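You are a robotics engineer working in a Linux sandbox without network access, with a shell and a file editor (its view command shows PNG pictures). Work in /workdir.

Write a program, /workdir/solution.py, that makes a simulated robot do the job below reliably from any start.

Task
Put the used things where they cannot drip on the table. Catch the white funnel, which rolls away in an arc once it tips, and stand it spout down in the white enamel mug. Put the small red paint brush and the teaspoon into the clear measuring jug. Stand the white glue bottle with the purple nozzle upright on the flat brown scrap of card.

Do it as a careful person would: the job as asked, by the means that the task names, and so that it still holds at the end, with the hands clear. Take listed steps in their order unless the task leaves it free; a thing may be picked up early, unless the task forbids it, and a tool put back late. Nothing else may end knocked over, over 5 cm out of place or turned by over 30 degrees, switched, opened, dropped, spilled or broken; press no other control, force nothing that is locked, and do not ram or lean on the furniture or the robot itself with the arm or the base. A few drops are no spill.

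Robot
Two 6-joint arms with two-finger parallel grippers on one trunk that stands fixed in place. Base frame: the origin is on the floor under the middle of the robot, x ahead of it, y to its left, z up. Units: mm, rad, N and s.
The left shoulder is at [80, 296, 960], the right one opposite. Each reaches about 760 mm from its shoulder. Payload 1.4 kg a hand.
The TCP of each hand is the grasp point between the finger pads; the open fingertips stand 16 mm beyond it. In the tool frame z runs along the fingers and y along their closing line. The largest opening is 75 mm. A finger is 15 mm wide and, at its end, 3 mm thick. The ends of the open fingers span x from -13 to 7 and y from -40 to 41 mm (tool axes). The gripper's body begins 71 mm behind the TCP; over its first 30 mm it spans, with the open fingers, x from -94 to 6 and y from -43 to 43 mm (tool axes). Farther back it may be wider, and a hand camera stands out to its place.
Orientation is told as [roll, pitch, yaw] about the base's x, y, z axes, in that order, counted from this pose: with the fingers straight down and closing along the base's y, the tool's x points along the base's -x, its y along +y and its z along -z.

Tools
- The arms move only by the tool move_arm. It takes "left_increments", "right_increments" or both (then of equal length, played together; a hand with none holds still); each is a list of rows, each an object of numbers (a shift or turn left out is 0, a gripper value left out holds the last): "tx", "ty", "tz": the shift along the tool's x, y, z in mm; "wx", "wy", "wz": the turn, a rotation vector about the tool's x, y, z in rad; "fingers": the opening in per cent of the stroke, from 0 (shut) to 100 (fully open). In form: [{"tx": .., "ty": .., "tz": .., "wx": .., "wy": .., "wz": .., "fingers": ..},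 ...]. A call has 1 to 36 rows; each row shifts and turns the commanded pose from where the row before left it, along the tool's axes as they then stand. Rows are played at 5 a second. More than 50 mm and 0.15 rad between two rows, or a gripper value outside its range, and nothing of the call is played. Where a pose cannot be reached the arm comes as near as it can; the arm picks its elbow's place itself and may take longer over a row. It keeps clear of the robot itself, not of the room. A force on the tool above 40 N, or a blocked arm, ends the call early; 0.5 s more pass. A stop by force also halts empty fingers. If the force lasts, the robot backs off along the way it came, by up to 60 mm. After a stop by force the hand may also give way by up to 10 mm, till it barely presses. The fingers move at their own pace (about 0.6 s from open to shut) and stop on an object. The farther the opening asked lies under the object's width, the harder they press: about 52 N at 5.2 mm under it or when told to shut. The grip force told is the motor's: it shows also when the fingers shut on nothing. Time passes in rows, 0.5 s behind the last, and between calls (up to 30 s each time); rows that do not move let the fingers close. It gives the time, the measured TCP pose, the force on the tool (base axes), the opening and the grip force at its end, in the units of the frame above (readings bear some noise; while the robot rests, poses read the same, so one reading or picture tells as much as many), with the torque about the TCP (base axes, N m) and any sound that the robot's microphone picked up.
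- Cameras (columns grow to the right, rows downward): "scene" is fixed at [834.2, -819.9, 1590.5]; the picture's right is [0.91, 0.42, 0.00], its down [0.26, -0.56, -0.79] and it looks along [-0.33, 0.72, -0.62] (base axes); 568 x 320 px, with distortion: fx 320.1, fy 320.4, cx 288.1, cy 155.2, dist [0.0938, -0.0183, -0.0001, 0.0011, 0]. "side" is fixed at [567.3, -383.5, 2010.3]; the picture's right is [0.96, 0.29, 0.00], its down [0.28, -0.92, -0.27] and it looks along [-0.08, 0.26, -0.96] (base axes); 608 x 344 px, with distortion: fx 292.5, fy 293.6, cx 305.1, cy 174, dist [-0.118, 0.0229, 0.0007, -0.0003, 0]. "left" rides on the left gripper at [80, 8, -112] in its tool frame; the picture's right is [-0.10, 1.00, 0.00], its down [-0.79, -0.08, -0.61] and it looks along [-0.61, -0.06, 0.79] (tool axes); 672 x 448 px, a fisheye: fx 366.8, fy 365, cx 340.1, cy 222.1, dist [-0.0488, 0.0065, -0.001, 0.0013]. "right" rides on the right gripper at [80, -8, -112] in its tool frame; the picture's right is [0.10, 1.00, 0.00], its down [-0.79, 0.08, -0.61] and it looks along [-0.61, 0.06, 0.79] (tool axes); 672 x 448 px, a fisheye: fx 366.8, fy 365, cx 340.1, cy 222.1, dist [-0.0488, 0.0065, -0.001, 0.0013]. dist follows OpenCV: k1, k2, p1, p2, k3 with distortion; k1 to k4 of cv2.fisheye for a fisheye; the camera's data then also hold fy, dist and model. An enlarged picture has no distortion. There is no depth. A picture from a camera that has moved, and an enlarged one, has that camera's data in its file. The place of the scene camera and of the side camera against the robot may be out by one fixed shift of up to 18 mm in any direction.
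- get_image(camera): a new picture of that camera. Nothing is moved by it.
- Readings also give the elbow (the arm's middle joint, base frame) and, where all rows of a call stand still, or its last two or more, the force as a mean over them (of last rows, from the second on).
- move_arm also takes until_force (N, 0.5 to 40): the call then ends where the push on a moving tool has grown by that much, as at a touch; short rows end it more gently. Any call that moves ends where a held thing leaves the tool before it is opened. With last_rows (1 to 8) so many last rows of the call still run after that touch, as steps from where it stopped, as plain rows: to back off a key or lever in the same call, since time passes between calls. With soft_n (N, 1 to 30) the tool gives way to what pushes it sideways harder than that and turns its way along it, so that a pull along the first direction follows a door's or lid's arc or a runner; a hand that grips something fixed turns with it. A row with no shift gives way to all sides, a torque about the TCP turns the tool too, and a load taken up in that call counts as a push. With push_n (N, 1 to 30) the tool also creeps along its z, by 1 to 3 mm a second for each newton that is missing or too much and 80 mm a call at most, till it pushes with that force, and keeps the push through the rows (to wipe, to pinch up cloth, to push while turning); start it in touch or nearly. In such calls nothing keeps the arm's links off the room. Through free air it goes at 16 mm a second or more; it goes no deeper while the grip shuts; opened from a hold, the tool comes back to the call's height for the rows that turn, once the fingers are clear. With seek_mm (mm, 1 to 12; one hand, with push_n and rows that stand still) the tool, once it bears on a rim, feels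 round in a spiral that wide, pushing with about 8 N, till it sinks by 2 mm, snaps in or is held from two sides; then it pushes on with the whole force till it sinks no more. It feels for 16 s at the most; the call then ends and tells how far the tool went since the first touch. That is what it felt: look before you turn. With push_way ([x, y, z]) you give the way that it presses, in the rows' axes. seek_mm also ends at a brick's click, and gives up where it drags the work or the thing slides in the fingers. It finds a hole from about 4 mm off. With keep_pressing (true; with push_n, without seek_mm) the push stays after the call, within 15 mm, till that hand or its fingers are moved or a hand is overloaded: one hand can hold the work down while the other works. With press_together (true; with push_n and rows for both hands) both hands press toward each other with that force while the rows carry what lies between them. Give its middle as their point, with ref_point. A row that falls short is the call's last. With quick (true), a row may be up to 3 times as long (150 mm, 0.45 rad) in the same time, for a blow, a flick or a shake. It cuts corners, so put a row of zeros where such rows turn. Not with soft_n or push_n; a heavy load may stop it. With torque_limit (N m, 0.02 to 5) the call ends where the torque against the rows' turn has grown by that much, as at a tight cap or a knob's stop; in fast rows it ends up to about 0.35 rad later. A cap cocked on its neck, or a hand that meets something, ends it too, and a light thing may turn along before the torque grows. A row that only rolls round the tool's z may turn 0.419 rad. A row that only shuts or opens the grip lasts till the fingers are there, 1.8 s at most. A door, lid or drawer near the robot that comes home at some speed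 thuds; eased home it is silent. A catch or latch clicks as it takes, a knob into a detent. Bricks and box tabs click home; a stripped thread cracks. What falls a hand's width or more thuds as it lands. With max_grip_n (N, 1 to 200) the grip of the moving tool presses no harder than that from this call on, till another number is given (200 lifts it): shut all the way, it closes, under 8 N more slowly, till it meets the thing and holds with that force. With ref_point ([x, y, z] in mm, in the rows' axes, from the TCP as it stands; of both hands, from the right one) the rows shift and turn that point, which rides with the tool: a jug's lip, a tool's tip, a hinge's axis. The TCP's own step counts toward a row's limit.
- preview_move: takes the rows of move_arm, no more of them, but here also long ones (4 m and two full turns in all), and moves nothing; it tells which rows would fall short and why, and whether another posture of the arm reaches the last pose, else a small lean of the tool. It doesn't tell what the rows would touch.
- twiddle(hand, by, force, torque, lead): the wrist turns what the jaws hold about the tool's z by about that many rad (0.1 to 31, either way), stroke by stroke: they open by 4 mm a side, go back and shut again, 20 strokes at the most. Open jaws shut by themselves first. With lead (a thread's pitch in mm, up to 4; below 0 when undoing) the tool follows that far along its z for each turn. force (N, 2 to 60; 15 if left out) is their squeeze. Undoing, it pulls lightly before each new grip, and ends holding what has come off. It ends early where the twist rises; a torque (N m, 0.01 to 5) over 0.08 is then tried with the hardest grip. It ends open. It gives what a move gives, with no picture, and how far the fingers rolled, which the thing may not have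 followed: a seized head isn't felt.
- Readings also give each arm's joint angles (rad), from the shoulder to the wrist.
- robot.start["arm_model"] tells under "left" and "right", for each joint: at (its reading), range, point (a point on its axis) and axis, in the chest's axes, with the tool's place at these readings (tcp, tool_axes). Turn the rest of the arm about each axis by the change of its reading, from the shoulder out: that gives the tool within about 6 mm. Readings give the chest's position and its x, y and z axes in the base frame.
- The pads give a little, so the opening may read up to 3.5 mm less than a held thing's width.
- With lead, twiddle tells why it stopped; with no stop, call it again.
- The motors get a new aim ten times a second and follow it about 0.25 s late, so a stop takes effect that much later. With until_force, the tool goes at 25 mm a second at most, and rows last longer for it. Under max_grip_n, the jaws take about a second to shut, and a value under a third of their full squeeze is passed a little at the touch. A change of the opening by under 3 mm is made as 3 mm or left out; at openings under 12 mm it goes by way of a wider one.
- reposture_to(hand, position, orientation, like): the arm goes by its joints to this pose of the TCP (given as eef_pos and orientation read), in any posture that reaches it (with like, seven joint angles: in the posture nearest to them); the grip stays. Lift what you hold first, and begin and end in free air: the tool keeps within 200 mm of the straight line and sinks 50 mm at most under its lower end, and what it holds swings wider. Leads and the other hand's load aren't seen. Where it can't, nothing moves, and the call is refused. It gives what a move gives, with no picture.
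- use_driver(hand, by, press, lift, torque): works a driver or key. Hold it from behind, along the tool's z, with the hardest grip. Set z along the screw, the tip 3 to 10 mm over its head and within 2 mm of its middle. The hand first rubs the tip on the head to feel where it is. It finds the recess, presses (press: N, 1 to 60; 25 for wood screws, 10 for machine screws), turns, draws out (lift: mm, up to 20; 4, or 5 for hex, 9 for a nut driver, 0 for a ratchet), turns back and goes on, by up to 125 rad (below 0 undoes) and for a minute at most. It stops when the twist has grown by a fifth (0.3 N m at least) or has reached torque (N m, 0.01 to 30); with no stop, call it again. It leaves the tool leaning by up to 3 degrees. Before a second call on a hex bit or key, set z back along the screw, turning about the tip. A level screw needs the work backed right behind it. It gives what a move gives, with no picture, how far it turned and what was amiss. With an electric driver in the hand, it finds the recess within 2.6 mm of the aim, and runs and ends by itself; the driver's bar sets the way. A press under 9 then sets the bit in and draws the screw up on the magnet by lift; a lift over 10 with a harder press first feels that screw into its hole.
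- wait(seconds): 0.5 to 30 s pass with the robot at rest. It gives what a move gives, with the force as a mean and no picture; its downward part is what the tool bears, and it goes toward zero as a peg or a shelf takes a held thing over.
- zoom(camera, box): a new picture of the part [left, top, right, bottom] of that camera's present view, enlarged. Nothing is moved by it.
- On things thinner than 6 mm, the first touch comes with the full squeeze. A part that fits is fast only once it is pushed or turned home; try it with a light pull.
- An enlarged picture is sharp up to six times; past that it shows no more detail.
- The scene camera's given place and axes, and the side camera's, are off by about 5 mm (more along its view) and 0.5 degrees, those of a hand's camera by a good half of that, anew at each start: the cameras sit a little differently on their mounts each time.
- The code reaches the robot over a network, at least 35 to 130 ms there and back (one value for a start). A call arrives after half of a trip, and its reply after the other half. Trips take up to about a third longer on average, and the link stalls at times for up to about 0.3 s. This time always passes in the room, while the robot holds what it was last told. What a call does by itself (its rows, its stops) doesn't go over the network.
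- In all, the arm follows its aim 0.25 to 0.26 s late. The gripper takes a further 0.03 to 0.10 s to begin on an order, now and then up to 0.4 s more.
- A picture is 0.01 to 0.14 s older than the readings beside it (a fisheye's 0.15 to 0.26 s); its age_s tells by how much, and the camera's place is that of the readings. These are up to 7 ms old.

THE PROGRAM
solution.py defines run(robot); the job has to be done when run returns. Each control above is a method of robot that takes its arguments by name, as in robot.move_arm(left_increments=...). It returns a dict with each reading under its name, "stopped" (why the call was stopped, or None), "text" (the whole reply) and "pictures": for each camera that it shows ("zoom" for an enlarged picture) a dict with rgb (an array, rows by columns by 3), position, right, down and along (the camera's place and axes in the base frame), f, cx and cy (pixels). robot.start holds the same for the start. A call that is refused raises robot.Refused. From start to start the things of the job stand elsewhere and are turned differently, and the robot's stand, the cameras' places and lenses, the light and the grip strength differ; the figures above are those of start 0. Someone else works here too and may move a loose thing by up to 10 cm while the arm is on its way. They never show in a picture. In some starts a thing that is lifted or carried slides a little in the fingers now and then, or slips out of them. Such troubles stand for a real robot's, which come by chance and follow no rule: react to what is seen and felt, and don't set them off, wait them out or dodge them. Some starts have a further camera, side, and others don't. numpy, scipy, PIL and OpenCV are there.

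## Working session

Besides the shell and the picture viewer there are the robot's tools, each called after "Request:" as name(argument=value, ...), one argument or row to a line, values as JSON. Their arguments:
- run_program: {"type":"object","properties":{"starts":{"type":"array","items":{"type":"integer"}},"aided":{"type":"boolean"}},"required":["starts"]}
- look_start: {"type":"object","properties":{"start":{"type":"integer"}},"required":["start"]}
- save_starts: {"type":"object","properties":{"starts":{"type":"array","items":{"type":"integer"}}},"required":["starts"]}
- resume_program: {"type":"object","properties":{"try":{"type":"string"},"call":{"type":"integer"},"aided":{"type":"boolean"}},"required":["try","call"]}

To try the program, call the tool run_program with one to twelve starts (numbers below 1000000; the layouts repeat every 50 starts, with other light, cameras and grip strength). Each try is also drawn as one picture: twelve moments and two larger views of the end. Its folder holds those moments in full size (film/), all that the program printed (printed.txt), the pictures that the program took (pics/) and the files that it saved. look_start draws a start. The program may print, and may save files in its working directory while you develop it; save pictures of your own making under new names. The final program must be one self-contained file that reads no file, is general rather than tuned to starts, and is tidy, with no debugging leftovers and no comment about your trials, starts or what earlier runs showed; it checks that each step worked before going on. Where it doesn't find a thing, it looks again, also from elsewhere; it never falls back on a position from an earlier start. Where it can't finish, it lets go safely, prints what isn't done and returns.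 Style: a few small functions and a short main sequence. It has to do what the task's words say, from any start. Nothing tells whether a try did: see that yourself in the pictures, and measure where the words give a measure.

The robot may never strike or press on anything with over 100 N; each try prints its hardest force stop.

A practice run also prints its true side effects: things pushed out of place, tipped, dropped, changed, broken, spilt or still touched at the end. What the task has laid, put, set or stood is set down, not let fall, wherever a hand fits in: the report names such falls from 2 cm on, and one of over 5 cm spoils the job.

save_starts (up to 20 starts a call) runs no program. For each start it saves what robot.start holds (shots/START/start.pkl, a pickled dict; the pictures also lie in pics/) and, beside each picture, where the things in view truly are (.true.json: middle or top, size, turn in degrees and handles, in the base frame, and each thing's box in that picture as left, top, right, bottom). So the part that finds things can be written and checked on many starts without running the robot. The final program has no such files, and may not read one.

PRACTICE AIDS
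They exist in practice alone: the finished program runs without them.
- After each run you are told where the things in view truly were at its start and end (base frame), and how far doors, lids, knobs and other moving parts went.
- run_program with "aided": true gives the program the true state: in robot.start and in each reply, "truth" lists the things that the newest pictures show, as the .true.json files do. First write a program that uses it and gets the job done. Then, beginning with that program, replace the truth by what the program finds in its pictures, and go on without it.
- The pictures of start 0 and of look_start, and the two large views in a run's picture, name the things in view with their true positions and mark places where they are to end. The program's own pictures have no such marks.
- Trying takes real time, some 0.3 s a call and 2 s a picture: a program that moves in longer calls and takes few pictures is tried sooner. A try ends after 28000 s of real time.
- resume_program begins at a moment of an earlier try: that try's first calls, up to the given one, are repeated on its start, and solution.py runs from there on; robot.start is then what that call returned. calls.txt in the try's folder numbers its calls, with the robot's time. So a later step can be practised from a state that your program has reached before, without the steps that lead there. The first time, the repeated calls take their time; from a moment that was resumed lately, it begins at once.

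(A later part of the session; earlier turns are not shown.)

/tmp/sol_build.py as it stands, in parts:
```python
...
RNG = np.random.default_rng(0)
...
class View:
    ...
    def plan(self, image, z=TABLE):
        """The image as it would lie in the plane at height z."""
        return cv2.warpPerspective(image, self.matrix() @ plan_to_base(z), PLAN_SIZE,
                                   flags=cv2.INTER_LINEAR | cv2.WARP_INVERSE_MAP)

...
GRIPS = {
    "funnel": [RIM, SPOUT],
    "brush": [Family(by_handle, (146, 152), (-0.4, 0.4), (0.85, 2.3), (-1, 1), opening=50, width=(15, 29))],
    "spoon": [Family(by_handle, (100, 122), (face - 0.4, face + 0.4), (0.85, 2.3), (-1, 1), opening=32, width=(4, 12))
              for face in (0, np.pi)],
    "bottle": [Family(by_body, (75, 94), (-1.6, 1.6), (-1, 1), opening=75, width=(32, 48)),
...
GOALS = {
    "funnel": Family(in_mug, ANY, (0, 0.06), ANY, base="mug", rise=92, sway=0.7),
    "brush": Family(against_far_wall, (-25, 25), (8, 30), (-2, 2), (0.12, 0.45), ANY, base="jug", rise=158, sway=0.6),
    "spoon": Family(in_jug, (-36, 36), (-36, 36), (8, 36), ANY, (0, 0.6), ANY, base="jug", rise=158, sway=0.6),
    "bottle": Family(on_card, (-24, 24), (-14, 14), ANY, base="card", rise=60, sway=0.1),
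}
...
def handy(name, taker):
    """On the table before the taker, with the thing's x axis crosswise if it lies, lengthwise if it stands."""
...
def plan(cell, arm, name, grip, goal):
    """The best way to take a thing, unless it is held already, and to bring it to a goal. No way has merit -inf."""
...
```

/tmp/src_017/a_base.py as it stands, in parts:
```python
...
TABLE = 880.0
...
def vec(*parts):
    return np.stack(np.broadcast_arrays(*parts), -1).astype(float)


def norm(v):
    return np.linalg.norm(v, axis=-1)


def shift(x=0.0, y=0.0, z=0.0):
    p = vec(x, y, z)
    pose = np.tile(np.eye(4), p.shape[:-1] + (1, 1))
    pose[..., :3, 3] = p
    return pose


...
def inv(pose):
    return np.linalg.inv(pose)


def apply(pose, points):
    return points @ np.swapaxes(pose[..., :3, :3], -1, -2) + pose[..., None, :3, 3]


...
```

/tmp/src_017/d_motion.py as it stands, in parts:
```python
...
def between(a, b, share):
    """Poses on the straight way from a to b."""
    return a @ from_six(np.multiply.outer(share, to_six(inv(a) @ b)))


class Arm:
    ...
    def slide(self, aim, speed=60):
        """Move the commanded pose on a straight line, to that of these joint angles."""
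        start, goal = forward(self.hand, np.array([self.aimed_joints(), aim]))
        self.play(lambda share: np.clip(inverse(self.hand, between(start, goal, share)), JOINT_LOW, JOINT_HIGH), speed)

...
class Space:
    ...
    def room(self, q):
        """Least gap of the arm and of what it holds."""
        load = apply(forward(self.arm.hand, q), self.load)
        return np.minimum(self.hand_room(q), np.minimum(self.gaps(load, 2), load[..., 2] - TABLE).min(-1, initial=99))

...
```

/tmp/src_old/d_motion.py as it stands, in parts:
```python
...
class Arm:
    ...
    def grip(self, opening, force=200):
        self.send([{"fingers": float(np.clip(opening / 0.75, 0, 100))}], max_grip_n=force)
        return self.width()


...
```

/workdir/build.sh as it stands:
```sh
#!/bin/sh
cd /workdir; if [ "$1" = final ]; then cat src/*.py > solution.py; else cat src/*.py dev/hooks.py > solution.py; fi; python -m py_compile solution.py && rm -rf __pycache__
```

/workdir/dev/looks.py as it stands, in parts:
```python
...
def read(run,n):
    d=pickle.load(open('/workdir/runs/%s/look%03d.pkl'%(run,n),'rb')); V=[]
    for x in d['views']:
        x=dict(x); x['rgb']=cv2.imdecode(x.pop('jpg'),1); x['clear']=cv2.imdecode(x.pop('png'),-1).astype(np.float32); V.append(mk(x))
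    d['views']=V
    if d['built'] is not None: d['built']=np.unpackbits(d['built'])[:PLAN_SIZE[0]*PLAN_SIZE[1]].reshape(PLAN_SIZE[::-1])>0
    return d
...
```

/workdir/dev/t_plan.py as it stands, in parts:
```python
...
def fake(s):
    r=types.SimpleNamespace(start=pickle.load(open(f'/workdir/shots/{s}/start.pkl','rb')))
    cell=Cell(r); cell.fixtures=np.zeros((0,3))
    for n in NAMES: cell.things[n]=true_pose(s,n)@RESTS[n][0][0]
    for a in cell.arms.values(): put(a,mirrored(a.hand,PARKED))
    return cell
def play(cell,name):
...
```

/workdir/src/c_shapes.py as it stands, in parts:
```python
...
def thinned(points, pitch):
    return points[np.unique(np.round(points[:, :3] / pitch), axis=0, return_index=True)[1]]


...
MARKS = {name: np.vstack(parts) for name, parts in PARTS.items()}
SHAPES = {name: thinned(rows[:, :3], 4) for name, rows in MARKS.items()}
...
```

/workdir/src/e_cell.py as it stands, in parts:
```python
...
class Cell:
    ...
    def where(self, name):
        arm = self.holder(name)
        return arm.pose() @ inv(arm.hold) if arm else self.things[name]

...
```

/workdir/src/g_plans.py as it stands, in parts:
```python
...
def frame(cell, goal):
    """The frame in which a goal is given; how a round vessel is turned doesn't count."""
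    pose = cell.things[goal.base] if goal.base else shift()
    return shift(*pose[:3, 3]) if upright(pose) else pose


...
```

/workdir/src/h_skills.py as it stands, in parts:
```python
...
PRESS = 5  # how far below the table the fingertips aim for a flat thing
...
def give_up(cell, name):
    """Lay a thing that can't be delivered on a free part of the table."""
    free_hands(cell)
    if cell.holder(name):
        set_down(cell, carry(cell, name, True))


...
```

```bash
cd /workdir; awk '/DELIVER brush/{p=1} p' runs/018_start1/log.txt | grep -v "route\|locate \(bottle\|card\)\|CHOOSE" | cut -c1-210 | head -150
```

```text
 208  349 DELIVER brush
 211  358   look 12 deliver update 16 l [-3.6 -1.1 1.2] r [-0.4 -1.0 4.6]
 211  358    locate jug 0.59  moved 0.9 err [5.8 -6.5 1.5] true tilt 0 yaw -158.0 low 0
 211  359    locate brush 0.71  moved 1.7 err [9.5 -3.0 -0.5] true tilt 0 yaw -75.0 low 0
 211  359    locate spoon 0.64  moved 0.6 err [9.3 -4.9 -0.6] true tilt 0 yaw 85.0 low 0
 211  360 PICK_UP brush
 211  363  plan brush right by_handle jug 23.16 tool z [0.0 -0.1 -1.0] [1.0 0.0 -0.2] down [662 -276 889] [0.1 0.0 1.0]
 211  363 TAKE ('right', 'by_handle', 'jug')
 216  364     fingers r 50 49.90
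 225  370   look 13 take sight 4 l [-3.2 -1.1 1.2] r [0.2 -1.7 -0.2]
 225  370    locate brush 0.70  moved 0.3 err [9.8 -3.1 -0.5] true tilt 0 yaw -75.0 low 0
 225  370    displ right 0.70 0.00 [-0.3 1.9 1.8]
 228  372     reach r [-0.0 -0.4 2.3] gap 2.3 bias [-0.2 0.4 0.1 -0.4 -0.5 -0.0]
 231  375   look 14 take sight 4 l [-3.9 -1.4 1.9] r [0.0 -0.7 -0.3]
 231  375    locate brush 0.72  moved 1.2 err [9.2 -2.1 -0.5] true tilt 0 yaw -75.0 low 0
 231  375    displ right 0.71 0.00 [-0.1 1.1 0.6]
 234  376     reach r [0.6 0.6 0.4] gap 0.9 bias [-0.3 0.9 0.0 -0.1 -0.1 0.1]
 236  378     reach r [0.2 0.2 -5.4] gap 5.4 bias [-0.4 1.9 1.1 -2.0 0.5 -0.1]
 237  378     fingers r 0 23.70
 240  380     reach r [0.4 -1.6 0.5] gap 1.7 bias [-0.2 -0.7 -0.2 -0.2 -0.5 0.1]
 243  385   look 15 deliver pick_up 4 l [-3.5 -1.3 1.1] r [0.4 -0.8 -0.7]
 243  385    hold brush w 23.70 m 0.68 0.68 change [1.9 0.3 -2.0] [0.3 -1.3 -2.1] err [9.7 -2.4 1.0] true tilt 1 yaw -71.0 low 47 est tilt 88
 243  385 CARRY brush
 243  386  plan brush right by_handle jug 29.41 tool z [0.0 -0.1 -1.0] [1.0 0.0 -0.3] down [678 -276 888] [0.1 0.0 1.0]
 254  393     reach r [-1.6 0.2 0.4] gap 1.6 bias [-0.1 0.5 -0.2 -1.0 -0.2 0.3]
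 256  398   look 16 carry check_way 5 l [-3.6 -1.1 1.7] r --
 256  398    displ left side scene 0.36 0.35 [0.0 0.0 0.0]
 256  398    hold brush w 23.70 m 0.60 0.55 change [1.5 -0.0 -3.4] [0.2 1.3 -0.4] err [6.7 -0.6 0.5] true tilt 84 yaw -171.0 low 165 est tilt 5
 256  398    locate jug 0.55  moved 0.9 err [5.4 -7.3 1.5] true tilt 0 yaw -158.0 low 0
 256  398 SET_DOWN ('right', 'by_handle', 'jug')
 260  400     reach r [-2.5 -0.4 7.0] gap 7.5 bias [-0.3 -0.5 -0.9 -0.2 0.2 -0.1]
 266  405     reach r [0.8 -0.3 -2.9] gap 3.1 bias [-0.2 0.8 -0.2 -0.8 -0.0 -0.3]
 270  407 LET_GO
 271  408     fingers r 50 49.90
 280  414   look 17 deliver in_place 4 l [-3.3 -1.2 1.3] r [0.1 -0.8 4.4]
 283  424   look 18 deliver in_place 16 l [-3.5 -1.2 1.3] r [0.6 -1.1 4.3]
 283  429 IN_PLACE brush True best 0.49 err [12.2 -4.4 0.9] true tilt 74 yaw -176.0 low 3 est tilt 12
 283  429 DELIVER spoon
 292  439   look 19 deliver update 16 l [-3.4 -1.1 1.3] r [-0.4 -1.0 5.0]
 292  440    locate jug 0.58  moved 0.8 err [5.7 -6.5 1.5] true tilt 0 yaw -158.0 low 0
 292  440    locate spoon 0.64  moved 0.0 err [9.3 -4.9 -0.6] true tilt 0 yaw 85.0 low 0
 292  440 PICK_UP spoon
 292  441  plan spoon left by_handle jug -40.04 tool z [0.4 0.0 -0.9] [1.0 -0.3 -0.0] down [633 -266 890] [0.1 0.6 0.8]
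 292  443  plan spoon right by_handle jug 12.40 tool z [0.1 0.7 -0.8] [0.6 -0.7 -0.4] down [646 -260 889] [-0.6 -0.0 0.8]
 292  443 TAKE ('right', 'by_handle', 'jug')
 298  444     fingers r 32 31.70
 305  449   look 20 take sight 4 l [-3.9 -1.0 1.6] r [-0.6 -1.4 -0.3]
 305  449    locate spoon 0.58  moved 0.4 err [9.4 -4.5 -0.6] true tilt 0 yaw 85.0 low 0
 305  449    displ right 0.50 0.51 [-0.0 0.6 2.7]
 308  450     reach r [-0.0 -1.3 1.9] gap 2.3 bias [0.1 0.7 0.1 -0.1 -0.5 0.4]
 311  454   look 21 take sight 4 l [-3.7 -0.9 1.0] r [-0.4 -4.5 -0.5]
 311  454    locate spoon 0.54  moved 0.6 err [10.0 -4.8 -0.6] true tilt 0 yaw 85.0 low 0
 311  454    displ right 0.44 0.44 [-0.2 -6.5 2.6]
 314  455     reach r [-0.1 -0.3 0.2] gap 0.6 bias [0.0 0.8 -0.3 -0.3 -0.4 -0.4]
 316  456     reach r [-2.4 -0.0 -6.3] gap 6.7 bias [0.2 1.7 0.6 -0.7 -0.3 -0.1]
 317  456     fingers r 0 6.70
 321  458     reach r [-0.4 1.0 1.1] gap 1.6 bias [0.1 -0.9 -0.5 -0.0 -0.1 0.2]
 323  462   look 22 deliver pick_up 4 l [-3.6 -1.3 1.6] r [-1.1 1.1 -1.0]
 323  462    hold spoon w 6.70 m 0.64 0.63 change [0.8 0.8 -2.5] [-0.4 0.9 -0.2] err [9.3 -3.7 0.6] true tilt 17 yaw 87.0 low 43 est tilt 89
 323  462 CARRY spoon
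 323  463  plan spoon right by_handle jug 16.40 tool z [0.1 0.7 -0.7] [0.7 -0.6 -0.4] down [643 -267 894] [-0.5 0.0 0.8]
 333  468     reach r [0.5 -0.0 0.1] gap 0.5 bias [-0.2 0.9 -0.3 -0.1 -0.7 -0.3]
 335  473   look 23 carry check_way 5 l [-2.8 -1.0 1.1] r [0.4 0.2 -2.0]
 335  473    hold spoon w 1.40 m 0.46 0.45 0.48 0.44 0.46 0.23 0.29 0.22 change [1.9 1.8 4.1] [-1.3 1.7 -1.0] err [10.0 -9.7 4.6] true tilt 54 yaw 0.0 low 147 est tilt 49
 335  473    locate jug 0.58  moved 0.9 err [6.3 -5.9 1.5] true tilt 0 yaw -158.0 low 0
 335  473 SET_DOWN ('right', 'by_handle', 'jug')
 338  475     reach r [-2.3 -0.4 3.0] gap 3.8 bias [0.1 -0.8 0.3 -0.6 -0.0 -0.3]
 348  482 !! TROUBLE in reach : something is in the way of the right arm
 349  483 DELIVER spoon
 350  483     fingers r 0 1.40
 350  483 CARRY spoon
 350  484  plan spoon right by_handle jug 16.99 tool z [0.7 -0.6 -0.2] [0.7 -0.6 -0.4] down [644 -256 888] [-0.5 -0.0 0.9]
 353  487     reach r [-0.1 -0.5 -1.3] gap 1.4 bias [-0.0 0.6 -0.1 -0.8 0.2 -0.4]
 355  491   look 24 carry check_way 5 l [-3.9 -1.1 1.7] r [0.9 -1.3 -3.3]
 355  491    hold spoon w 1.40 m 0.34 0.37 0.39 0.37 0.41 0.33 0.37 0.21 change [3.4 -0.6 -1.6] [-0.8 1.8 -0.9] err [9.5 -11.9 8.0] true tilt 61 yaw 4.0 low 146 est tilt 40
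 355  492    locate jug 0.53  moved 6.7 err [6.1 -4.4 1.5] true tilt 0 yaw -157.0 low 0
 355  492 SET_DOWN ('right', 'by_handle', 'jug')
 359  493     reach r [-0.3 -0.7 0.2] gap 0.8 bias [0.0 -0.8 0.3 -0.5 -0.0 -0.2]
 369  502 !! TROUBLE in reach : something is in the way of the right arm
 370  502 DELIVER spoon
 371  503     fingers r 0 1.40
 371  503 CARRY spoon
 371  504  plan spoon right by_handle jug -3.29 tool z [0.7 -0.6 -0.3] [0.7 -0.5 -0.4] down [635 -253 910] [-0.5 -0.0 0.9]
 374  505     reach r [-1.0 -1.0 1.8] gap 2.3 bias [-0.4 -1.1 0.5 -1.7 0.2 -0.9]
 376  509   look 25 carry check_way 5 l [-3.6 -1.0 1.4] r [0.3 0.8 -4.3]
 376  509    hold spoon w 1.40 m 0.32 0.40 0.42 0.41 0.36 0.29 0.26 0.27 change [-5.0 -1.1 -7.4] [0.3 15.0 -0.5] err [7.4 -11.3 14.4] true tilt 70 yaw 6.0 low 163 est tilt 42
 376  515    locate jug 0.59 first 0.49 false 0.28 moved 12.5 err [6.2 -6.4 1.5] true tilt 0 yaw -150.0 low 0
 376  516  plan spoon right by_handle jug 17.05 tool z [0.7 -0.5 -0.4] [0.6 -0.6 -0.6] down [632 -240 893] [-0.5 0.2 0.9]
 384  519     reach r [-0.7 -0.5 0.0] gap 0.9 bias [0.1 -0.4 1.1 -1.2 -0.2 -0.6]
 386  524   look 26 carry check_way 5 l [-3.8 -1.4 1.6] r [0.2 -1.5 -3.5]
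 386  524    hold spoon w 1.40 m 0.32 0.31 0.34 0.36 0.34 0.45 0.33 0.25 change [-1.2 -0.4 0.1] [-0.6 2.6 -0.4] err [4.2 -13.5 12.4] true tilt 54 yaw 16.0 low 139 est tilt 51
 386  524    locate jug 0.58  moved 0.1 err [6.2 -6.3 1.5] true tilt 0 yaw -150.0 low 0
 386  524 SET_DOWN ('right', 'by_handle', 'jug')
 388  525     reach r [0.0 -1.0 4.4] gap 4.5 bias [-0.1 -0.9 0.6 -0.5 0.6 -0.7]
 393  528     reach r [0.6 -0.5 0.1] gap 0.8 bias [-0.4 1.2 -1.4 0.7 0.1 0.1]
 397  530 LET_GO
 398  531     fingers r 32 32.20
 409  540   look 27 deliver in_place 4 l [-3.8 -1.3 1.5] r [-0.2 -0.5 4.3]
 412  550   look 28 deliver in_place 16 l [-3.3 -1.2 1.4] r [0.3 -0.9 3.6]
 412  556 IN_PLACE spoon False best 0.64 err [9.9 -5.2 -0.6] true tilt 0 yaw 21.0 low 0 est tilt 90
 412  556 DELIVER spoon
 422  567   look 29 deliver update 16 l [-3.5 -1.5 1.7] r [0.5 -0.7 3.7]
 422  567    locate jug 0.56  moved 1.0 err [5.2 -6.4 1.5] true tilt 0 yaw -150.0 low 0
 422  568    locate spoon 0.64  moved 0.5 err [10.4 -5.1 -0.6] true tilt 0 yaw 21.0 low 0
 422  568 PICK_UP spoon
 422  570  plan spoon right by_handle 50 20.55 tool z [0.5 0.1 -0.9] [0.3 0.4 -0.9] down [495 -389 888] [-0.5 -0.9 0.0]
 422  570 TAKE ('right', 'by_handle', None)
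 427  572     fingers r 32 32.20
 433  579   look 30 take sight 4 l [-3.5 -1.2 1.7] r [0.6 -4.2 0.4]
 433  579    locate spoon 0.61  moved 1.8 err [11.7 -3.5 -0.6] true tilt 0 yaw 21.0 low 0
 433  579    displ right 0.63 0.61 [0.7 0.7 0.4]
 435  580     reach r [1.4 0.0 0.5] gap 1.5 bias [0.0 0.9 -0.9 -0.5 -0.4 0.0]
 438  584   look 31 take sight 4 l [-3.5 -1.4 1.6] r [0.1 -4.3 0.8]
 438  584    locate spoon 0.62  moved 0.6 err [11.1 -3.6 -0.6] true tilt 0 yaw 21.0 low 0
 438  584    displ right 0.61 0.62 [0.7 0.3 0.9]
 441  586     reach r [-1.8 -0.3 0.5] gap 1.9 bias [0.0 0.7 -0.2 -0.1 -0.6 0.0]
 443  587     reach r [-0.8 -0.3 -6.0] gap 6.1 bias [0.0 1.9 0.7 -1.1 -0.5 -0.2]
 444  588     fingers r 0 6.70
 447  590     reach r [-0.1 1.1 -1.1] gap 1.6 bias [0.0 -0.6 -0.5 -0.0 -0.2 0.0]
 450  594   look 32 deliver pick_up 4 l [-3.6 -1.3 1.4] r [0.2 -4.5 0.3]
 450  594    hold spoon w 6.70 m 0.67 0.68 change [1.4 0.7 0.1] [-0.2 0.0 0.1] err [9.4 -4.5 -1.7] true tilt 7 yaw 21.0 low 49 est tilt 90
 450  594 CARRY spoon
 450  596  plan spoon right by_handle jug 9.31 tool z [0.5 0.1 -0.9] [0.6 -0.8 -0.3] down [625 -252 888] [-0.5 -0.0 0.9]
 459  601     reach r [-0.8 -0.4 3.1] gap 3.2 bias [-0.4 -0.3 0.8 -1.3 -1.0 -1.0]
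 462  606   look 33 carry check_way 5 l [-3.4 -0.9 1.4] r [0.6 -0.3 -4.4]
 462  606    hold spoon w 6.70 m 0.32 0.33 0.36 0.34 0.34 0.29 0.22 0.20 change [-0.5 0.7 0.7] [-0.3 1.8 0.1] err [10.9 -6.8 0.6] true tilt 96 yaw 4.0 low 147 est tilt 36
 462  606    locate jug 0.61  moved 1.3 err [4.8 -7.6 1.5] true tilt 0 yaw -150.0 low 0
 462  606 SET_DOWN ('right', 'by_handle', 'jug')
 465  608     reach r [0.6 0.3 -2.5] gap 2.6 bias [-0.3 -0.7 -0.3 -0.2 0.3 -0.2]
 475  614 !! TROUBLE in reach : something is in the way of the right arm
 476  614 DELIVER spoon
 477  615     fingers r 0 6.70
 477  615 CARRY spoon
 477  615  plan spoon right by_handle jug 14.02 tool z [0.6 -0.8 -0.2] [0.6 -0.8 -0.3] down [626 -249 893] [-0.5 -0.0 0.9]
 480  616     reach r [1.2 -0.1 1.0] gap 1.5 bias [-0.3 -0.9 0.6 -1.7 -0.4 -1.4]
 482  620   look 34 carry check_way 5 l [-4.0 -1.2 1.6] r [1.5 -0.9 -2.1]
 482  621    hold spoon w 6.70 m 0.43 0.52 0.53 0.50 0.45 0.43 0.19 0.26 change [6.7 0.7 -0.5] [-2.4 -4.5 -2.0] err [6.0 -6.9 2.4] true tilt 99 yaw 4.0 low 154 est tilt 44
 482  621    locate jug 0.54 first 0.54 false 0.00 moved 8.1 err [5.4 -5.7 1.5] true tilt 0 yaw -143.0 low 0
 482  621 SET_DOWN ('right', 'by_handle', 'jug')
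 488  624     reach r [4.9 3.3 7.9] gap 20.8 bias [-0.1 0.5 0.7 -2.2 0.2 -1.4]
 498  630 !! TROUBLE in reach : something is in the way of the right arm
 500  631 DELIVER spoon
 501  632     fingers r 0 6.70
 501  632 CARRY spoon
 501  632  plan spoon right by_handle jug 10.58 tool z [0.6 -0.8 -0.1] [0.5 -0.8 -0.2] down [621 -245 898] [-0.5 -0.0 0.8]
 504  634     reach r [-0.7 -1.4 -2.4] gap 2.9 bias [-0.3 0.7 0.4 -1.2 -0.7 -1.0]
 506  638   look 35 carry check_way 5 l [-3.6 -1.5 1.8] r [2.0 -2.1 -1.7]
 506  638    hold spoon w 6.70 m 0.44 0.43 0.45 0.43 0.27 0.43 0.23 0.16 change [-0.4 -0.2 0.5] [-0.2 -0.6 -0.3] err [5.7 -6.4 1.6] true tilt 98 yaw 0.0 low 166 est tilt 53
 506  638    locate jug 0.56  moved 0.5 err [4.9 -5.9 1.5] true tilt 0 yaw -144.0 low 0
 506  638 SET_DOWN ('right', 'by_handle', 'jug')
```

View /workdir/runs/018_start1/film.png

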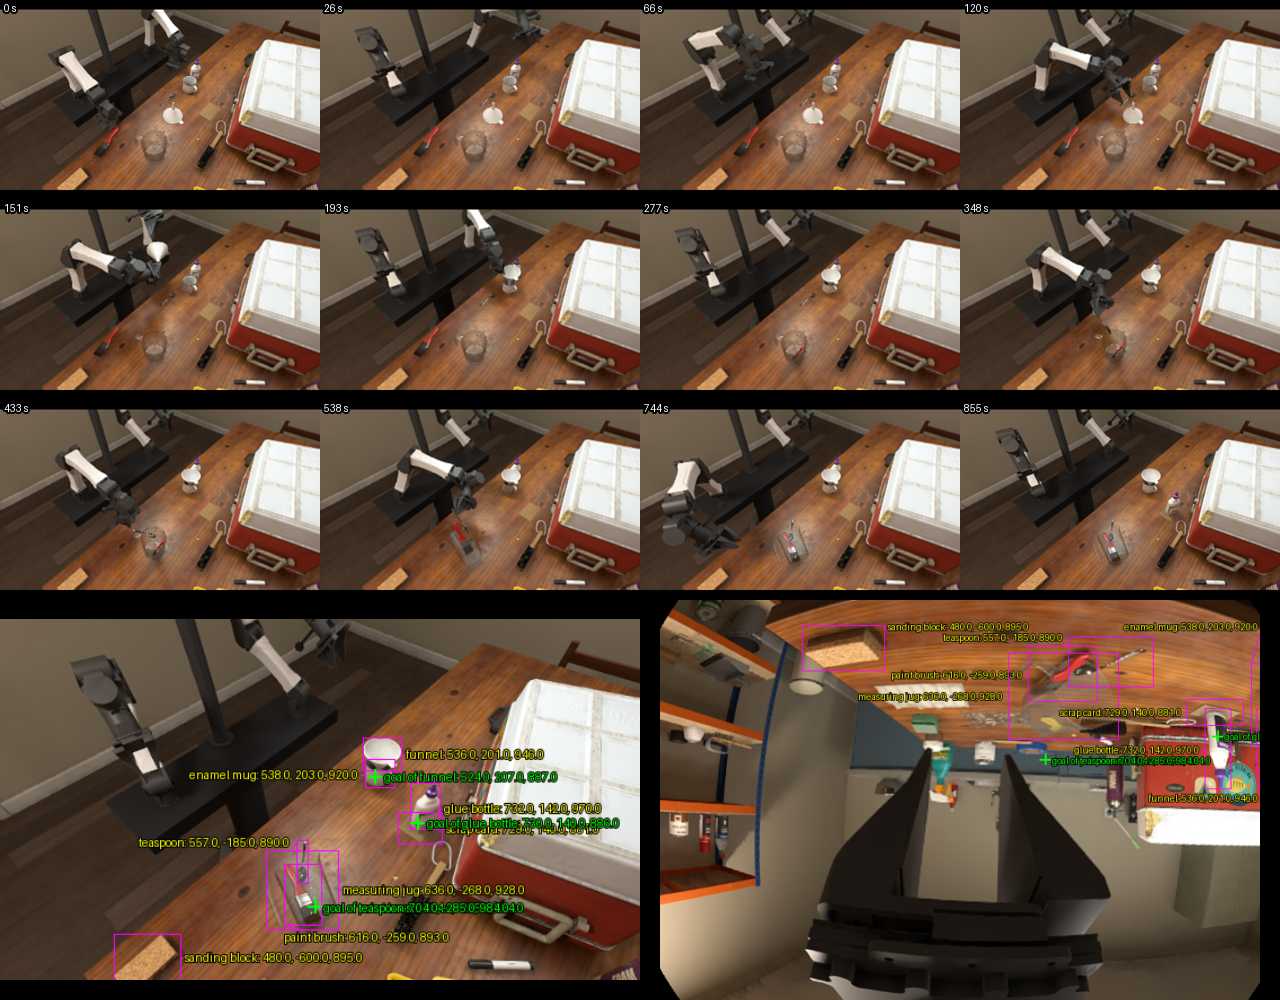

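```bash
cd /workdir; grep -B8 -A2 "TROUBLE in send" runs/018_start24/log.txt | cut -c1-170 | head -26; grep "plan brush" runs/018_start24/log.txt | cut -c1-200; for s in 29 42 24 10 3 8 15; do echo == $s; grep -h "hold spoon\|IN_PLACE\|UNSEEN\|false 0.[4-9]\|plan spoon.*jug" runs/018_start$s/log.txt | cut -c10-190 | sed 's/change.*err/err/'; done
```

```text
 218  382    locate brush 0.67  moved 0.8 err [-13.0 -6.3 -0.5] true tilt 0 yaw -3.0 low 0
 218  382    displ right 0.65 0.51 [-3.5 -0.6 1.1]
 220  382     reach r [0.4 -0.5 -2.9] gap 3.0 bias [-0.3 0.6 0.5 -0.9 0.4 -0.4]
 222  386   look 14 take sight 4 l [-3.5 -0.6 2.4] r --
 222  386    locate brush 0.64  moved 0.8 err [-12.9 -5.5 -0.5] true tilt 0 yaw -3.0 low 0
 222  386    displ right 0.62 0.50 [-6.5 -3.0 0.9]
 224  386     reach r [1.0 0.3 0.0] gap 1.1 bias [-0.2 0.8 0.4 -1.1 0.2 -0.3]
 226  387     reach r [3.9 0.1 -2.5] gap 4.6 bias [-0.9 3.3 1.5 -5.5 0.9 -0.5]
 227  388 !! TROUBLE in send : the right arm stopped: stopped in row 1 (right hand): the force on the tool passed its limit at 40 N (the readings are from after the stop)
 227  388 DELIVER brush
 227  388 LET_GO
--
 244  406    locate brush 0.67  moved 0.3 err [-14.0 -5.7 -0.5] true tilt 0 yaw -1.0 low 0
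 244  406    displ right 0.64 0.48 [-3.1 0.2 0.9]
 246  406     reach r [0.1 -0.8 -0.0] gap 0.8 bias [0.2 0.7 0.1 -1.2 -0.4 -0.2]
 249  409   look 17 take sight 4 l [-3.8 -0.3 2.3] r --
 249  410    locate brush 0.64  moved 0.9 err [-13.1 -5.7 -0.5] true tilt 0 yaw -1.0 low 0
 249  410    displ right 0.59 0.48 [-4.5 -1.6 0.2]
 250  410     reach r [0.1 0.6 -0.2] gap 0.7 bias [0.4 0.7 0.1 -1.1 -0.6 -0.2]
 253  411     reach r [2.2 0.6 -3.5] gap 4.2 bias [-0.1 3.4 0.9 -4.4 -0.2 0.3]
 254  412 !! TROUBLE in send : the right arm stopped: stopped in row 1 (right hand): the force on the tool passed its limit at 40 N (the readings are from after the stop)
 254  412 DELIVER brush
 254  412 LET_GO
 209  376  plan brush right by_handle jug 4.07 tool z [0.7 -0.0 -0.8] [0.4 0.4 -0.8] down [530 -377 896] [0.0 0.3 1.0]
 235  399  plan brush left by_handle jug -54.93 tool z [0.2 -0.4 -0.9] [0.6 -0.8 0.0] down [525 -370 910] [-0.1 0.3 1.0]
 235  400  plan brush right by_handle jug 6.69 tool z [0.7 -0.0 -0.8] [0.5 0.5 -0.7] down [526 -372 901] [-0.1 0.2 1.0]
 261  424  plan brush right by_handle jug -4.70 tool z [0.7 -0.0 -0.8] [0.3 -0.5 -0.8] down [540 -357 904] [-0.1 -0.3 0.9]
 261  425  plan brush left by_handle 50 -18.75 tool z [0.6 -0.3 -0.7] [0.1 -0.7 -0.7] down [487 -108 888] [-0.6 0.8 0.0]
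 261  427  plan brush right by_handle 50 28.16 tool z [0.0 0.0 -1.0] [0.0 -0.0 -1.0] down [498 -305 888] [-0.2 1.0 0.0]
 292  450  plan brush right by_handle 50 27.56 tool z [0.0 0.0 -1.0] [0.0 -0.1 -1.0] down [469 -334 888] [-0.1 1.0 0.0]
 323  484  plan brush right by_handle jug 23.86 tool z [0.0 -0.1 -1.0] [0.8 -0.5 -0.2] down [539 -386 888] [0.1 -0.1 1.0]
 353  509  plan brush right by_handle jug 28.76 tool z [0.0 -0.1 -1.0] [0.8 -0.5 -0.2] down [542 -388 888] [0.1 -0.1 1.0]
== 29
 IN_PLACE funnel True best 0.54 err [6.4 -11.8 1.3] true tilt 180 yaw 133.0 low 4 est tilt 2
 IN_PLACE brush True best 0.48 err [-11.0 -10.6 5.6] true tilt 81 yaw -180.0 low 3 est tilt 10
    hold spoon w 7.80 m 0.67 0.67 err [-5.7 -4.3 -1.4] true tilt 0 yaw -142.0 low 50 est tilt 90
    hold spoon w 7.80 m 0.68 0.69 err [-10.9 -4.9 -0.1] true tilt 8 yaw -112.0 low 36 est tilt 87
    hold spoon w 7.80 m 0.65 0.67 err [-11.4 -5.7 -0.8] true tilt 6 yaw -112.0 low 15 est tilt 89
  plan spoon right by_handle jug 12.76 tool z [-0.0 -0.2 -1.0] [0.9 -0.3 -0.4] down [705 -352 903] [0.1 -0.0 1.0]
    hold spoon w 7.80 m 0.65 0.65 err [-13.0 -6.8 -0.2] true tilt 5 yaw -111.0 low 44 est tilt 89
  plan spoon right by_handle jug 28.00 tool z [-0.0 -0.2 -1.0] [0.9 -0.2 -0.5] down [693 -340 895] [0.3 -0.0 1.0]
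    hold spoon w 7.80 m 0.47 0.46 0.46 0.47 0.32 0.49 0.37 0.30 err [-7.3 -4.3 -0.2] true tilt 93 yaw -8.0 low 171 est tilt 1
 IN_PLACE spoon True best 0.40 err [-8.2 -1.7 5.6] true tilt 64 yaw 173.0 low 0 est tilt 33
    locate card UNSEEN 0.35 best 0.35
    locate card UNSEEN 0.30 best 0.30
 IN_PLACE bottle True best 0.51 err [0.5 -11.7 -2.5] true tilt 0 yaw 166.0 low 3 est tilt 0
== 42
    locate card 0.68 first 0.68 false 0.45 [738 49.1 882] err [9.3 9.4 1.4] true tilt 0 yaw -90.0 low 0
 IN_PLACE funnel True best 0.57 err [4.1 7.4 1.7] true tilt 180 yaw 34.0 low 4 est tilt 3
 IN_PLACE brush True best 0.62 err [12.8 7.4 0.6] true tilt 75 yaw -179.0 low 3 est tilt 16
    hold spoon w 6.70 m 0.63 0.61 err [12.6 4.1 0.3] true tilt 0 yaw -30.0 low 50 est tilt 91
    hold spoon w 6.70 m 0.63 0.64 err [11.4 1.5 -0.8] true tilt 2 yaw -86.0 low 45 est tilt 90
    hold spoon w 6.70 m 0.64 0.63 err [11.0 2.2 -0.7] true tilt 2 yaw -87.0 low 24 est tilt 90
  plan spoon right by_handle jug -1.10 tool z [0.0 -0.1 -1.0] [0.9 -0.4 -0.3] down [725 -376 916] [0.2 -0.1 1.0]
    hold spoon w 8.10 m 0.68 0.68 err [10.7 7.7 0.3] true tilt 0 yaw -86.0 low 50 est tilt 91
  plan spoon right by_handle jug 19.05 tool z [0.1 -0.1 -1.0] [0.9 -0.0 -0.4] down [719 -382 900] [0.3 0.0 0.9]
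    hold spoon w 8.10 m 0.48 0.43 0.44 0.43 0.35 0.36 0.30 0.40 err [10.3 5.9 3.5] true tilt 94 yaw -47.0 low 170 est tilt 4
 IN_PLACE spoon True best 0.39 err [12.3 13.1 10.1] true tilt 57 yaw -151.0 low -2 est tilt 10
 IN_PLACE bottle True best 0.55 err [8.5 8.2 -2.5] true tilt 0 yaw 166.0 low 3 est tilt 0
== 24
    locate brush 0.67 first 0.67 false 0.41 [420 -256 887] err [-13.0 -5.9 -0.5] true tilt 0 yaw -3.0 low 0
    locate card 0.67 first 0.67 false 0.44 [671 84.1 882] err [-8.3 -5.7 1.4] true tilt 0 yaw -90.0 low 0
 IN_PLACE funnel True best 0.53 err [-8.6 -5.3 1.9] true tilt 180 yaw 6.0 low 4 est tilt 1
 IN_PLACE brush True best 0.61 err [-10.5 -8.0 0.6] true tilt 77 yaw 150.0 low 3 est tilt 14
  plan spoon right by_handle jug 23.48 tool z [-0.0 0.2 -1.0] [0.5 -0.6 -0.7] down [505 -347 898] [0.3 -0.4 0.9]
    hold spoon w 8.10 m 0.66 0.67 err [-10.5 -6.6 -1.3] true tilt 1 yaw 103.0 low 46 est tilt 90
  plan spoon right by_handle jug 30.51 tool z [-0.0 0.2 -1.0] [0.5 0.5 -0.7] down [510 -396 888] [0.3 0.3 0.9]
    hold spoon w 8.10 m 0.54 0.53 err [-13.8 -6.8 2.5] true tilt 72 yaw -100.0 low 155 est tilt 23
 IN_PLACE spoon True best 0.37 err [-0.8 -12.6 1.7] true tilt 49 yaw -139.0 low -3 est tilt 50
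 IN_PLACE bottle True best 0.57 err [-9.1 -6.4 -2.5] true tilt 0 yaw 40.0 low 3 est tilt 0
== 10
    locate card 0.69 first 0.69 false 0.51 [726 49.3 882] err [-3.1 9.1 1.4] true tilt 0 yaw -90.0 low 0
 IN_PLACE funnel True best 0.52 err [-4.3 5.9 1.9] true tilt 180 yaw -139.0 low 4 est tilt 1
 IN_PLACE brush True best 0.50 err [3.7 8.6 1.4] true tilt 76 yaw 159.0 low 3 est tilt 13
    hold spoon w 7.10 m 0.61 0.61 err [2.5 5.8 -2.2] true tilt 0 yaw -172.0 low 53 est tilt 89
    hold spoon w 7.10 m 0.67 0.67 err [3.2 3.8 1.3] true tilt 2 yaw -91.0 low 48 est tilt 93
    hold spoon w 7.10 m 0.63 0.64 err [3.4 3.8 0.4] true tilt 1 yaw -91.0 low 17 est tilt 91
  plan spoon right by_handle jug 9.71 tool z [0.0 -0.1 -1.0] [0.9 -0.2 -0.4] down [696 -320 908] [0.2 -0.1 1.0]
    hold spoon w 7.80 m 0.70 0.69 err [3.4 2.2 0.6] true tilt 4 yaw -91.0 low 52 est tilt 91
  plan spoon right by_handle jug 23.65 tool z [0.0 -0.1 -1.0] [0.8 -0.3 -0.5] down [681 -328 900] [0.4 -0.1 0.9]
    hold spoon w 7.80 m 0.48 0.48 0.47 0.38 0.45 0.32 0.48 0.33 err [3.4 9.2 -1.7] true tilt 87 yaw 106.0 low 181 est tilt 8
 IN_PLACE spoon True best 0.36 err [4.6 14.1 1.7] true tilt 54 yaw 153.0 low -4 est tilt 51
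 IN_PLACE bottle True best 0.58 err [-3.5 8.1 -2.5] true tilt 0 yaw 159.0 low 3 est tilt 0
== 3
    locate spoon 0.67 first 0.67 false 0.42 [530 -130 887] err [1.5 0.4 -0.6] true tilt 0 yaw -25.0 low 0
 IN_PLACE funnel True best 0.51 err [-7.6 4.6 1.4] true tilt 180 yaw -105.0 low 4 est tilt 0
 IN_PLACE brush True best 0.55 err [2.3 2.8 1.5] true tilt 78 yaw -179.0 low 3 est tilt 13
    hold spoon w 7.20 m 0.74 0.74 err [2.0 -0.5 0.0] true tilt 3 yaw -24.0 low 47 est tilt 91
    hold spoon w 7.20 m 0.73 0.73 err [0.1 -2.0 0.2] true tilt 4 yaw -71.0 low 42 est tilt 89
    hold spoon w 7.20 m 0.69 0.69 err [0.5 -1.7 0.4] true tilt 3 yaw -72.0 low 13 est tilt 90
  plan spoon right by_handle jug 14.29 tool z [0.1 -0.2 -1.0] [0.7 0.6 -0.4] down [634 -302 903] [0.1 0.1 1.0]
    hold spoon w 7.90 m 0.72 0.72 err [0.5 -0.5 -0.6] true tilt 3 yaw -70.0 low 47 est tilt 90
  plan spoon right by_handle jug 27.42 tool z [0.1 -0.2 -1.0] [0.8 0.1 -0.6] down [607 -305 895] [0.4 0.1 0.9]
    hold spoon w 7.90 m 0.51 0.55 err [1.4 2.0 -2.6] true tilt 86 yaw -124.0 low 167 est tilt 7
 IN_PLACE spoon True best 0.44 err [25.3 13.4 17.4] true tilt 50 yaw -152.0 low -3 est tilt 19
 IN_PLACE bottle True best 0.58 err [-3.9 4.4 -2.5] true tilt 0 yaw 135.0 low 3 est tilt 0
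== 8
    locate card 0.66 first 0.66 false 0.43 [688 102 882] err [9.0 12.0 1.4] true tilt 0 yaw -90.0 low 0
 IN_PLACE funnel True best 0.48 err [0.0 7.9 1.9] true tilt 180 yaw -63.0 low 4 est tilt 0
 IN_PLACE brush True best 0.53 err [13.0 11.9 5.1] true tilt 72 yaw 160.0 low 3 est tilt 24
  plan spoon right by_handle jug -20.87 tool z [0.5 0.1 -0.8] [0.4 -0.8 -0.4] down [593 -371 914] [-0.6 -0.0 0.8]
    hold spoon w 6.50 m 0.70 0.70 err [13.1 7.0 0.6] true tilt 3 yaw 1.0 low 49 est tilt 92
    hold spoon w 6.50 m 0.65 0.64 err [15.4 7.7 2.0] true tilt 4 yaw 98.0 low 43 est tilt 90
    hold spoon w 6.50 m 0.62 0.63 err [15.0 8.9 0.4] true tilt 3 yaw 98.0 low 22 est tilt 90
  plan spoon right by_handle jug 8.19 tool z [-0.0 0.3 -1.0] [0.3 -0.9 -0.3] down [611 -438 907] [0.0 0.0 1.0]
    hold spoon w 7.80 m 0.68 0.68 err [14.4 7.6 2.8] true tilt 3 yaw 99.0 low 49 est tilt 91
  plan spoon right by_handle jug 27.00 tool z [-0.0 0.3 -1.0] [0.8 0.0 -0.6] down [568 -400 899] [0.4 -0.0 0.9]
    hold spoon w 7.80 m 0.40 0.43 0.42 0.42 0.37 0.27 0.32 0.29 err [16.0 14.8 3.7] true tilt 76 yaw 179.0 low 171 est tilt 14
 IN_PLACE spoon True best 0.40 err [30.5 6.9 20.8] true tilt 48 yaw -169.0 low -1 est tilt 32
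    locate card UNSEEN 0.38 best 0.38
 IN_PLACE bottle True best 0.55 err [8.4 12.5 -2.5] true tilt 0 yaw 91.0 low 3 est tilt 0
== 15
    locate card 0.66 first 0.66 false 0.46 [682 86.8 882] err [3.3 -3.0 1.4] true tilt 0 yaw -90.0 low 0
 IN_PLACE funnel True best 0.48 err [8.0 -20.2 -0.1] true tilt 180 yaw 132.0 low 4 est tilt 2
 IN_PLACE brush True best 0.53 err [3.2 -1.9 3.4] true tilt 76 yaw -179.0 low 3 est tilt 14
  plan spoon right by_handle jug 23.86 tool z [0.3 -0.2 -0.9] [0.8 -0.4 -0.5] down [643 -240 896] [0.2 -0.1 1.0]
    hold spoon w 7.90 m 0.70 0.70 err [4.3 -4.0 0.2] true tilt 0 yaw -33.0 low 48 est tilt 91
  plan spoon right by_handle jug 30.69 tool z [0.3 -0.2 -0.9] [0.7 0.2 -0.6] down [634 -257 888] [0.3 0.1 0.9]
    hold spoon w 7.90 m 0.43 0.41 0.41 0.41 0.28 0.28 0.34 0.30 err [-0.6 1.5 1.3] true tilt 90 yaw -98.0 low 162 est tilt 5
 IN_PLACE spoon True best 0.43 err [16.7 8.0 2.8] true tilt 65 yaw -168.0 low 0 est tilt 20
 IN_PLACE bottle True best 0.55 err [1.9 -3.4 -2.5] true tilt 0 yaw 25.0 low 3 est tilt 0
```

```bash
cd /workdir; cat > dev/ed.py <<'E'
def sub(path, old, new):
    path='/workdir/'+{'A':'src/a_base.py','B':'src/b_views.py','C':'src/c_shapes.py','S':'src/c_sight.py','D':'src/d_motion.py','E':'src/e_cell.py','G':'src/g_plans.py','H':'src/h_skills.py','K':'dev/hooks.py'}[path]
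    s=open(path).read(); assert s.count(old)==1,(path,old,s.count(old)); open(path,'w').write(s.replace(old,new))
E
cd dev; python - <<'E'
from ed import sub
sub('C','''SHAPES = {name: thinned(rows[:, :3], 4) for name, rows in MARKS.items()}
''','''SHAPES = {name: thinned(rows[:, :3], 4) for name, rows in MARKS.items()}
SPARSE = {name: thinned(points, np.sqrt(len(points)) / 4.5) for name, points in SHAPES.items()}
''')
sub('D','thinned(SHAPES[arm.thing], 11)','SPARSE[arm.thing]')
sub('G','''    pose, base, count, points = cell.where(name), frame(cell, goal), len(grip.low), thinned(SHAPES[name], 11)''','''    pose, base, count = cell.where(name), frame(cell, goal), len(grip.low)''')
sub('G','''        room[1] = -200
        room[1, good] = safety(grip, there, there, (base @ down @ hold)[good], (above @ hold)[good],
                               apply(inv(hold[good]), points))
''','''        if goal.base == "jug":
            good &= within_wall(down, inv(base) @ above)
        room[1] = -200
        room[1, good] = safety(grip, there, there, (base @ down @ hold)[good], (above @ hold)[good],
                               apply(inv(hold[good]), SPARSE[name]))
''')
sub('G','''def safety(''','''def within_wall(down, above):
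    """Whether a long thing stays inside the jug's wall all the way down."""
    axis = apply(between(down, above, np.linspace(0, 0.8, 5)), vec(0, 0, np.arange(0, 150, 14)))
    return ((axis[..., 2] > 150) | (norm(axis[..., :2]) < 54)).all((0, 2))


def safety(''')
sub('H','''        load = thinned(apply(cell.where(job.name), SHAPES[job.name]), 10)
''','''        load = apply(cell.where(job.name), SPARSE[job.name])
''')
sub('H','''shift(z=-PRESS * (tool[2, 3] < TABLE + 19))''','''shift(z=-PRESS * (job.name == "spoon"))''')
sub('H','''the fingertips aim for a flat thing''','''the fingertips aim for the thin spoon''')
sub('H','''        arm.slide(hover)
        raise
''','''        arm.slide(hover)
        if job.goal.base == "jug":
            give_up(cell, job.name)
        raise
''')
sub('H','''"""Lay a thing that can't be delivered on a free part of the table."""''','''"""Lay a thing that can't be delivered as it is held on a free part of the table."""''')
E
python -c "
from lib import *
print({n:(len(SHAPES[n]),len(SPARSE[n])) for n in SHAPES})"; cd ..; ./build.sh; cd dev; export OMP_NUM_THREADS=1; (python t_plan.py 0 25 brush,spoon > /tmp/p1.txt &) ; python t_plan.py 25 50 brush,spoon > /tmp/p2.txt; sleep 20; cat /tmp/p1.txt /tmp/p2.txt | sed 's/han//g; s/ s-\?0\.[0-9]*//g'
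```

```text
{'funnel': (1067, 506), 'mug': (1046, 563), 'jug': (2225, 625), 'bottle': (1063, 533), 'brush': (466, 352), 'spoon': (245, 196), 'card': (109, 103)}
0 bru: r>jug 15 h150 z20 az0.1 o-15 | spo: r>jug 2 h125 z33
1 bru: r>jug 21 h147 z17 az-0.1 o4 | spo: r>tab 24 h125 r>jug 15 h123 z24
2 bru: r>jug 25 h153 z11 az-0.2 o11 | spo: r>tab 22 h117 r>jug 20 h125 z20
3 bru: r>jug 26 h153 z8 az-0.0 o16 | spo: l>tab 27 h128 r>jug 9 h113 z28
4 bru: r>jug 25 h153 z8 az-0.0 o6 | spo: r>tab 27 h102 r>jug 9 h111 z21
5 bru: r>jug 27 h153 z13 az0.0 o25 | spo: r>jug 23 h127 z14
6 bru: r>jug 28 h152 z8 az-0.0 o14 | spo: l>tab 26 h131 r>jug 10 h117 z24
7 bru: r>tab 28 h150 r>jug 23 h152 z12 az0.3 o19 | spo: l>tab 27 h119 r>jug 20 h121 z20
8 bru: r>jug 18 h154 z8 az-0.6 o15 | spo: r>tab 25 h109 r>jug 18 h118 z21
9 bru: r>jug 24 h150 z12 az0.0 o11 | spo: r>tab 22 h91 r>jug 15 h123 z21
10 bru: r>jug 18 h153 z13 az-0.4 o-10 | spo: r>tab 27 h108 r>jug -5 h123 z31
11 bru: r>jug 27 h151 z8 az-0.0 o5 | spo: l>tab 28 h130 r>jug 15 h123 z22
12 bru: r>tab 25 h144 r>jug 23 h150 z14 az-0.6 o23 | spo: r>tab 26 h105 r>jug 14 h125 z19
13 bru: r>jug 12 h157 z18 az0.0 o12 | spo: l>tab 27 h129 r>jug 19 h122 z18
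14 bru: r>jug 25 h152 z11 az-0.0 o8 | spo: l>tab 26 h98 r>jug 18 h124 z18
15 bru: r>jug 25 h151 z12 az0.0 o15 | spo: r>jug 23 h126 z19
16 bru: r>jug 23 h149 z8 az0.0 o5 | spo: r>jug 20 h127 z20
17 bru: r>jug 22 h149 z17 az-0.0 o7 | spo: r>tab 27 h114 l>tab 27 h121 r>jug -3 h119 z36
18 bru: r>jug 26 h149 z8 az-0.0 o10 | spo: r>jug 22 h121 z20
19 bru: r>jug 26 h152 z15 az0.1 o25 | spo: r>jug 16 h128 z19
20 bru: r>jug 26 h150 z9 az0.1 o15 | spo: r>tab 24 h103 r>jug 17 h123 z21
21 bru: r>jug 23 h148 z17 az-0.0 o8 | spo: r>tab 22 h91 r>jug 15 h122 z21
22 bru: r>jug 23 h148 z17 az0.1 o20 | spo: r>tab 27 h116 r>jug 2 h123 z27
23 bru: r>jug 21 h155 z18 az-0.1 o12 | spo: r>tab 24 h100 r>jug 11 h124 z23
24 bru: r>jug 9 h159 z20 az2.0 o8 | spo: r>jug 18 h112 z10
25 bru: r>jug 26 h149 z8 az-0.0 o6 | spo: r>jug 16 h124 z22
26 bru: r>jug 25 h153 z16 az-0.1 o18 | spo: l>tab 25 h113 l>tab 26 h97 r>tab 24 h106 r>jug 21 h124 z20
27 bru: r>jug 27 h151 z8 az0.0 o12 | spo: r>tab 26 h122 r>jug 3 h116 z31
28 bru: r>jug 26 h151 z8 az0.0 o10 | spo: r>tab 27 h117 r>jug 7 h121 z30
29 bru: r>jug 24 h148 z16 az-0.0 o20 | spo: r>tab 26 h100 r>jug 21 h123 z15
30 bru: r>tab 28 h151 r>jug 24 h151 z12 az-0.1 o17 | spo: l>tab 27 h126 r>jug 11 h120 z25
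31 bru: r>jug 23 h148 z13 az-0.0 o4 | spo: r>jug 10 h113 z25
32 bru: r>jug 27 h154 z9 az-0.0 o17 | spo: l>tab 28 h126 r>jug 17 h119 z20
33 bru: r>jug 26 h151 z8 az0.0 o14 | spo: r>jug 15 h127 z19
34 bru: r>jug 26 h150 z8 az-0.0 o13 | spo: r>tab 26 h116 r>jug 11 h119 z23
35 bru: r>jug 25 h149 z8 az-0.0 o10 | spo: r>jug 22 h123 z20
36 bru: r>jug 23 h148 z13 az0.0 o10 | spo: r>jug 3 h128 z23
37 bru: r>tab 28 h147 r>jug 20 h150 z9 az0.3 o-12 | spo: r>tab 25 h110 r>jug 13 h122 z24
38 bru: r>jug 26 h151 z8 az0.0 o14 | spo: l>tab 27 h104 r>jug 4 h124 z27
39 bru: r>tab 28 h148 r>jug 22 h152 z12 az-0.1 o-3 | spo: r>jug 24 h127 z16
40 bru: r>tab 28 h145 r>jug 23 h147 z12 az0.0 o11 | spo: r>tab 27 h108 r>jug 10 h122 z27
41 bru: r>jug 19 h147 z14 az-0.1 o-3 | spo: r>tab 23 h103 r>jug -7 h110 z36
42 bru: r>tab 28 h149 r>jug 23 h151 z8 az0.0 o-6 | spo: r>tab 27 h116 r>jug 4 h123 z29
43 bru: r>jug 24 h151 z8 az-0.0 o7 | spo: l>tab 27 h130 r>jug 16 h124 z21
44 bru: r>jug 27 h152 z14 az0.0 o25 | spo: r>jug 26 h126 z14
45 bru: r>jug 26 h153 z8 az0.1 o6 | spo: r>jug 8 h124 z22
46 bru: r>jug 24 h147 z10 az0.0 o13 | spo: r>tab 27 h107 r>jug 14 h119 z24
47 bru: r>jug 26 h151 z11 az0.0 o12 | spo: r>tab 26 h118 r>jug 17 h123 z20
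48 bru: r>jug 20 h148 z20 az-0.0 o8 | spo: r>tab 26 h115 r>jug 19 h124 z20
49 bru: r>jug 21 h148 z17 az0.0 o22 | spo: r>jug 9 h121 z27
```

```bash
cd /workdir/dev; python - <<'E'
from ed import sub
sub('C','np.sqrt(len(points)) / 4.5','np.sqrt(len(points)) / 3.3')
E
cat > t_opt.py <<'E'
from t_plan import *
import sol
cfgs=[(2000,0.16,10,200,20,0.72),(2000,0.16,16,200,20,0.8),(2000,0.2,24,150,15,0.86),(4000,0.14,16,200,20,0.8)]
ev=sol.evolve
res=[]
for s in range(int(sys.argv[1]),50,8):
    cell=fake(s); cell.things['funnel']=cell.things['mug']@shift(z=5); play(cell,'brush'); a=cell.arms['right']
    j=plan(cell,a,'spoon',GRIPS['spoon'][0],handy('spoon',a))
    if j.merit==-np.inf: j=plan(cell,cell.arms['left'],'spoon',GRIPS['spoon'][0],handy('spoon',a))
    cell.things['spoon']=j.down; o=[]
    for n,sg,r,b,k,sh in cfgs:
        sol.evolve=lambda m,x,*a:ev(m,RNG.uniform(size=(n,x.shape[1])),sg,r,b,k,sh)
        t=time.time(); ms=[plan(cell,a,'spoon',GRIPS['spoon'][0],GOALS['spoon']) for _ in range(3)]; o.append([np.mean([max(m.merit,-20) for m in ms]),np.mean([m.down[2,3] for m in ms]),(time.time()-t)/3])
    sol.evolve=ev; res.append(o)
print(np.mean(res,0))
E
export OMP_NUM_THREADS=1; python t_opt.py 0 & python t_opt.py 3; wait
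```

```text
[[14.78 20.03  1.64]
 [16.84 19.83  2.45]
 [17.3  19.42  2.67]
 [18.95 19.64  2.87]]
[[12.67 21.82  1.41]
 [18.13 19.49  2.11]
 [19.04 18.98  2.33]
 [18.26 20.11  2.51]]
```

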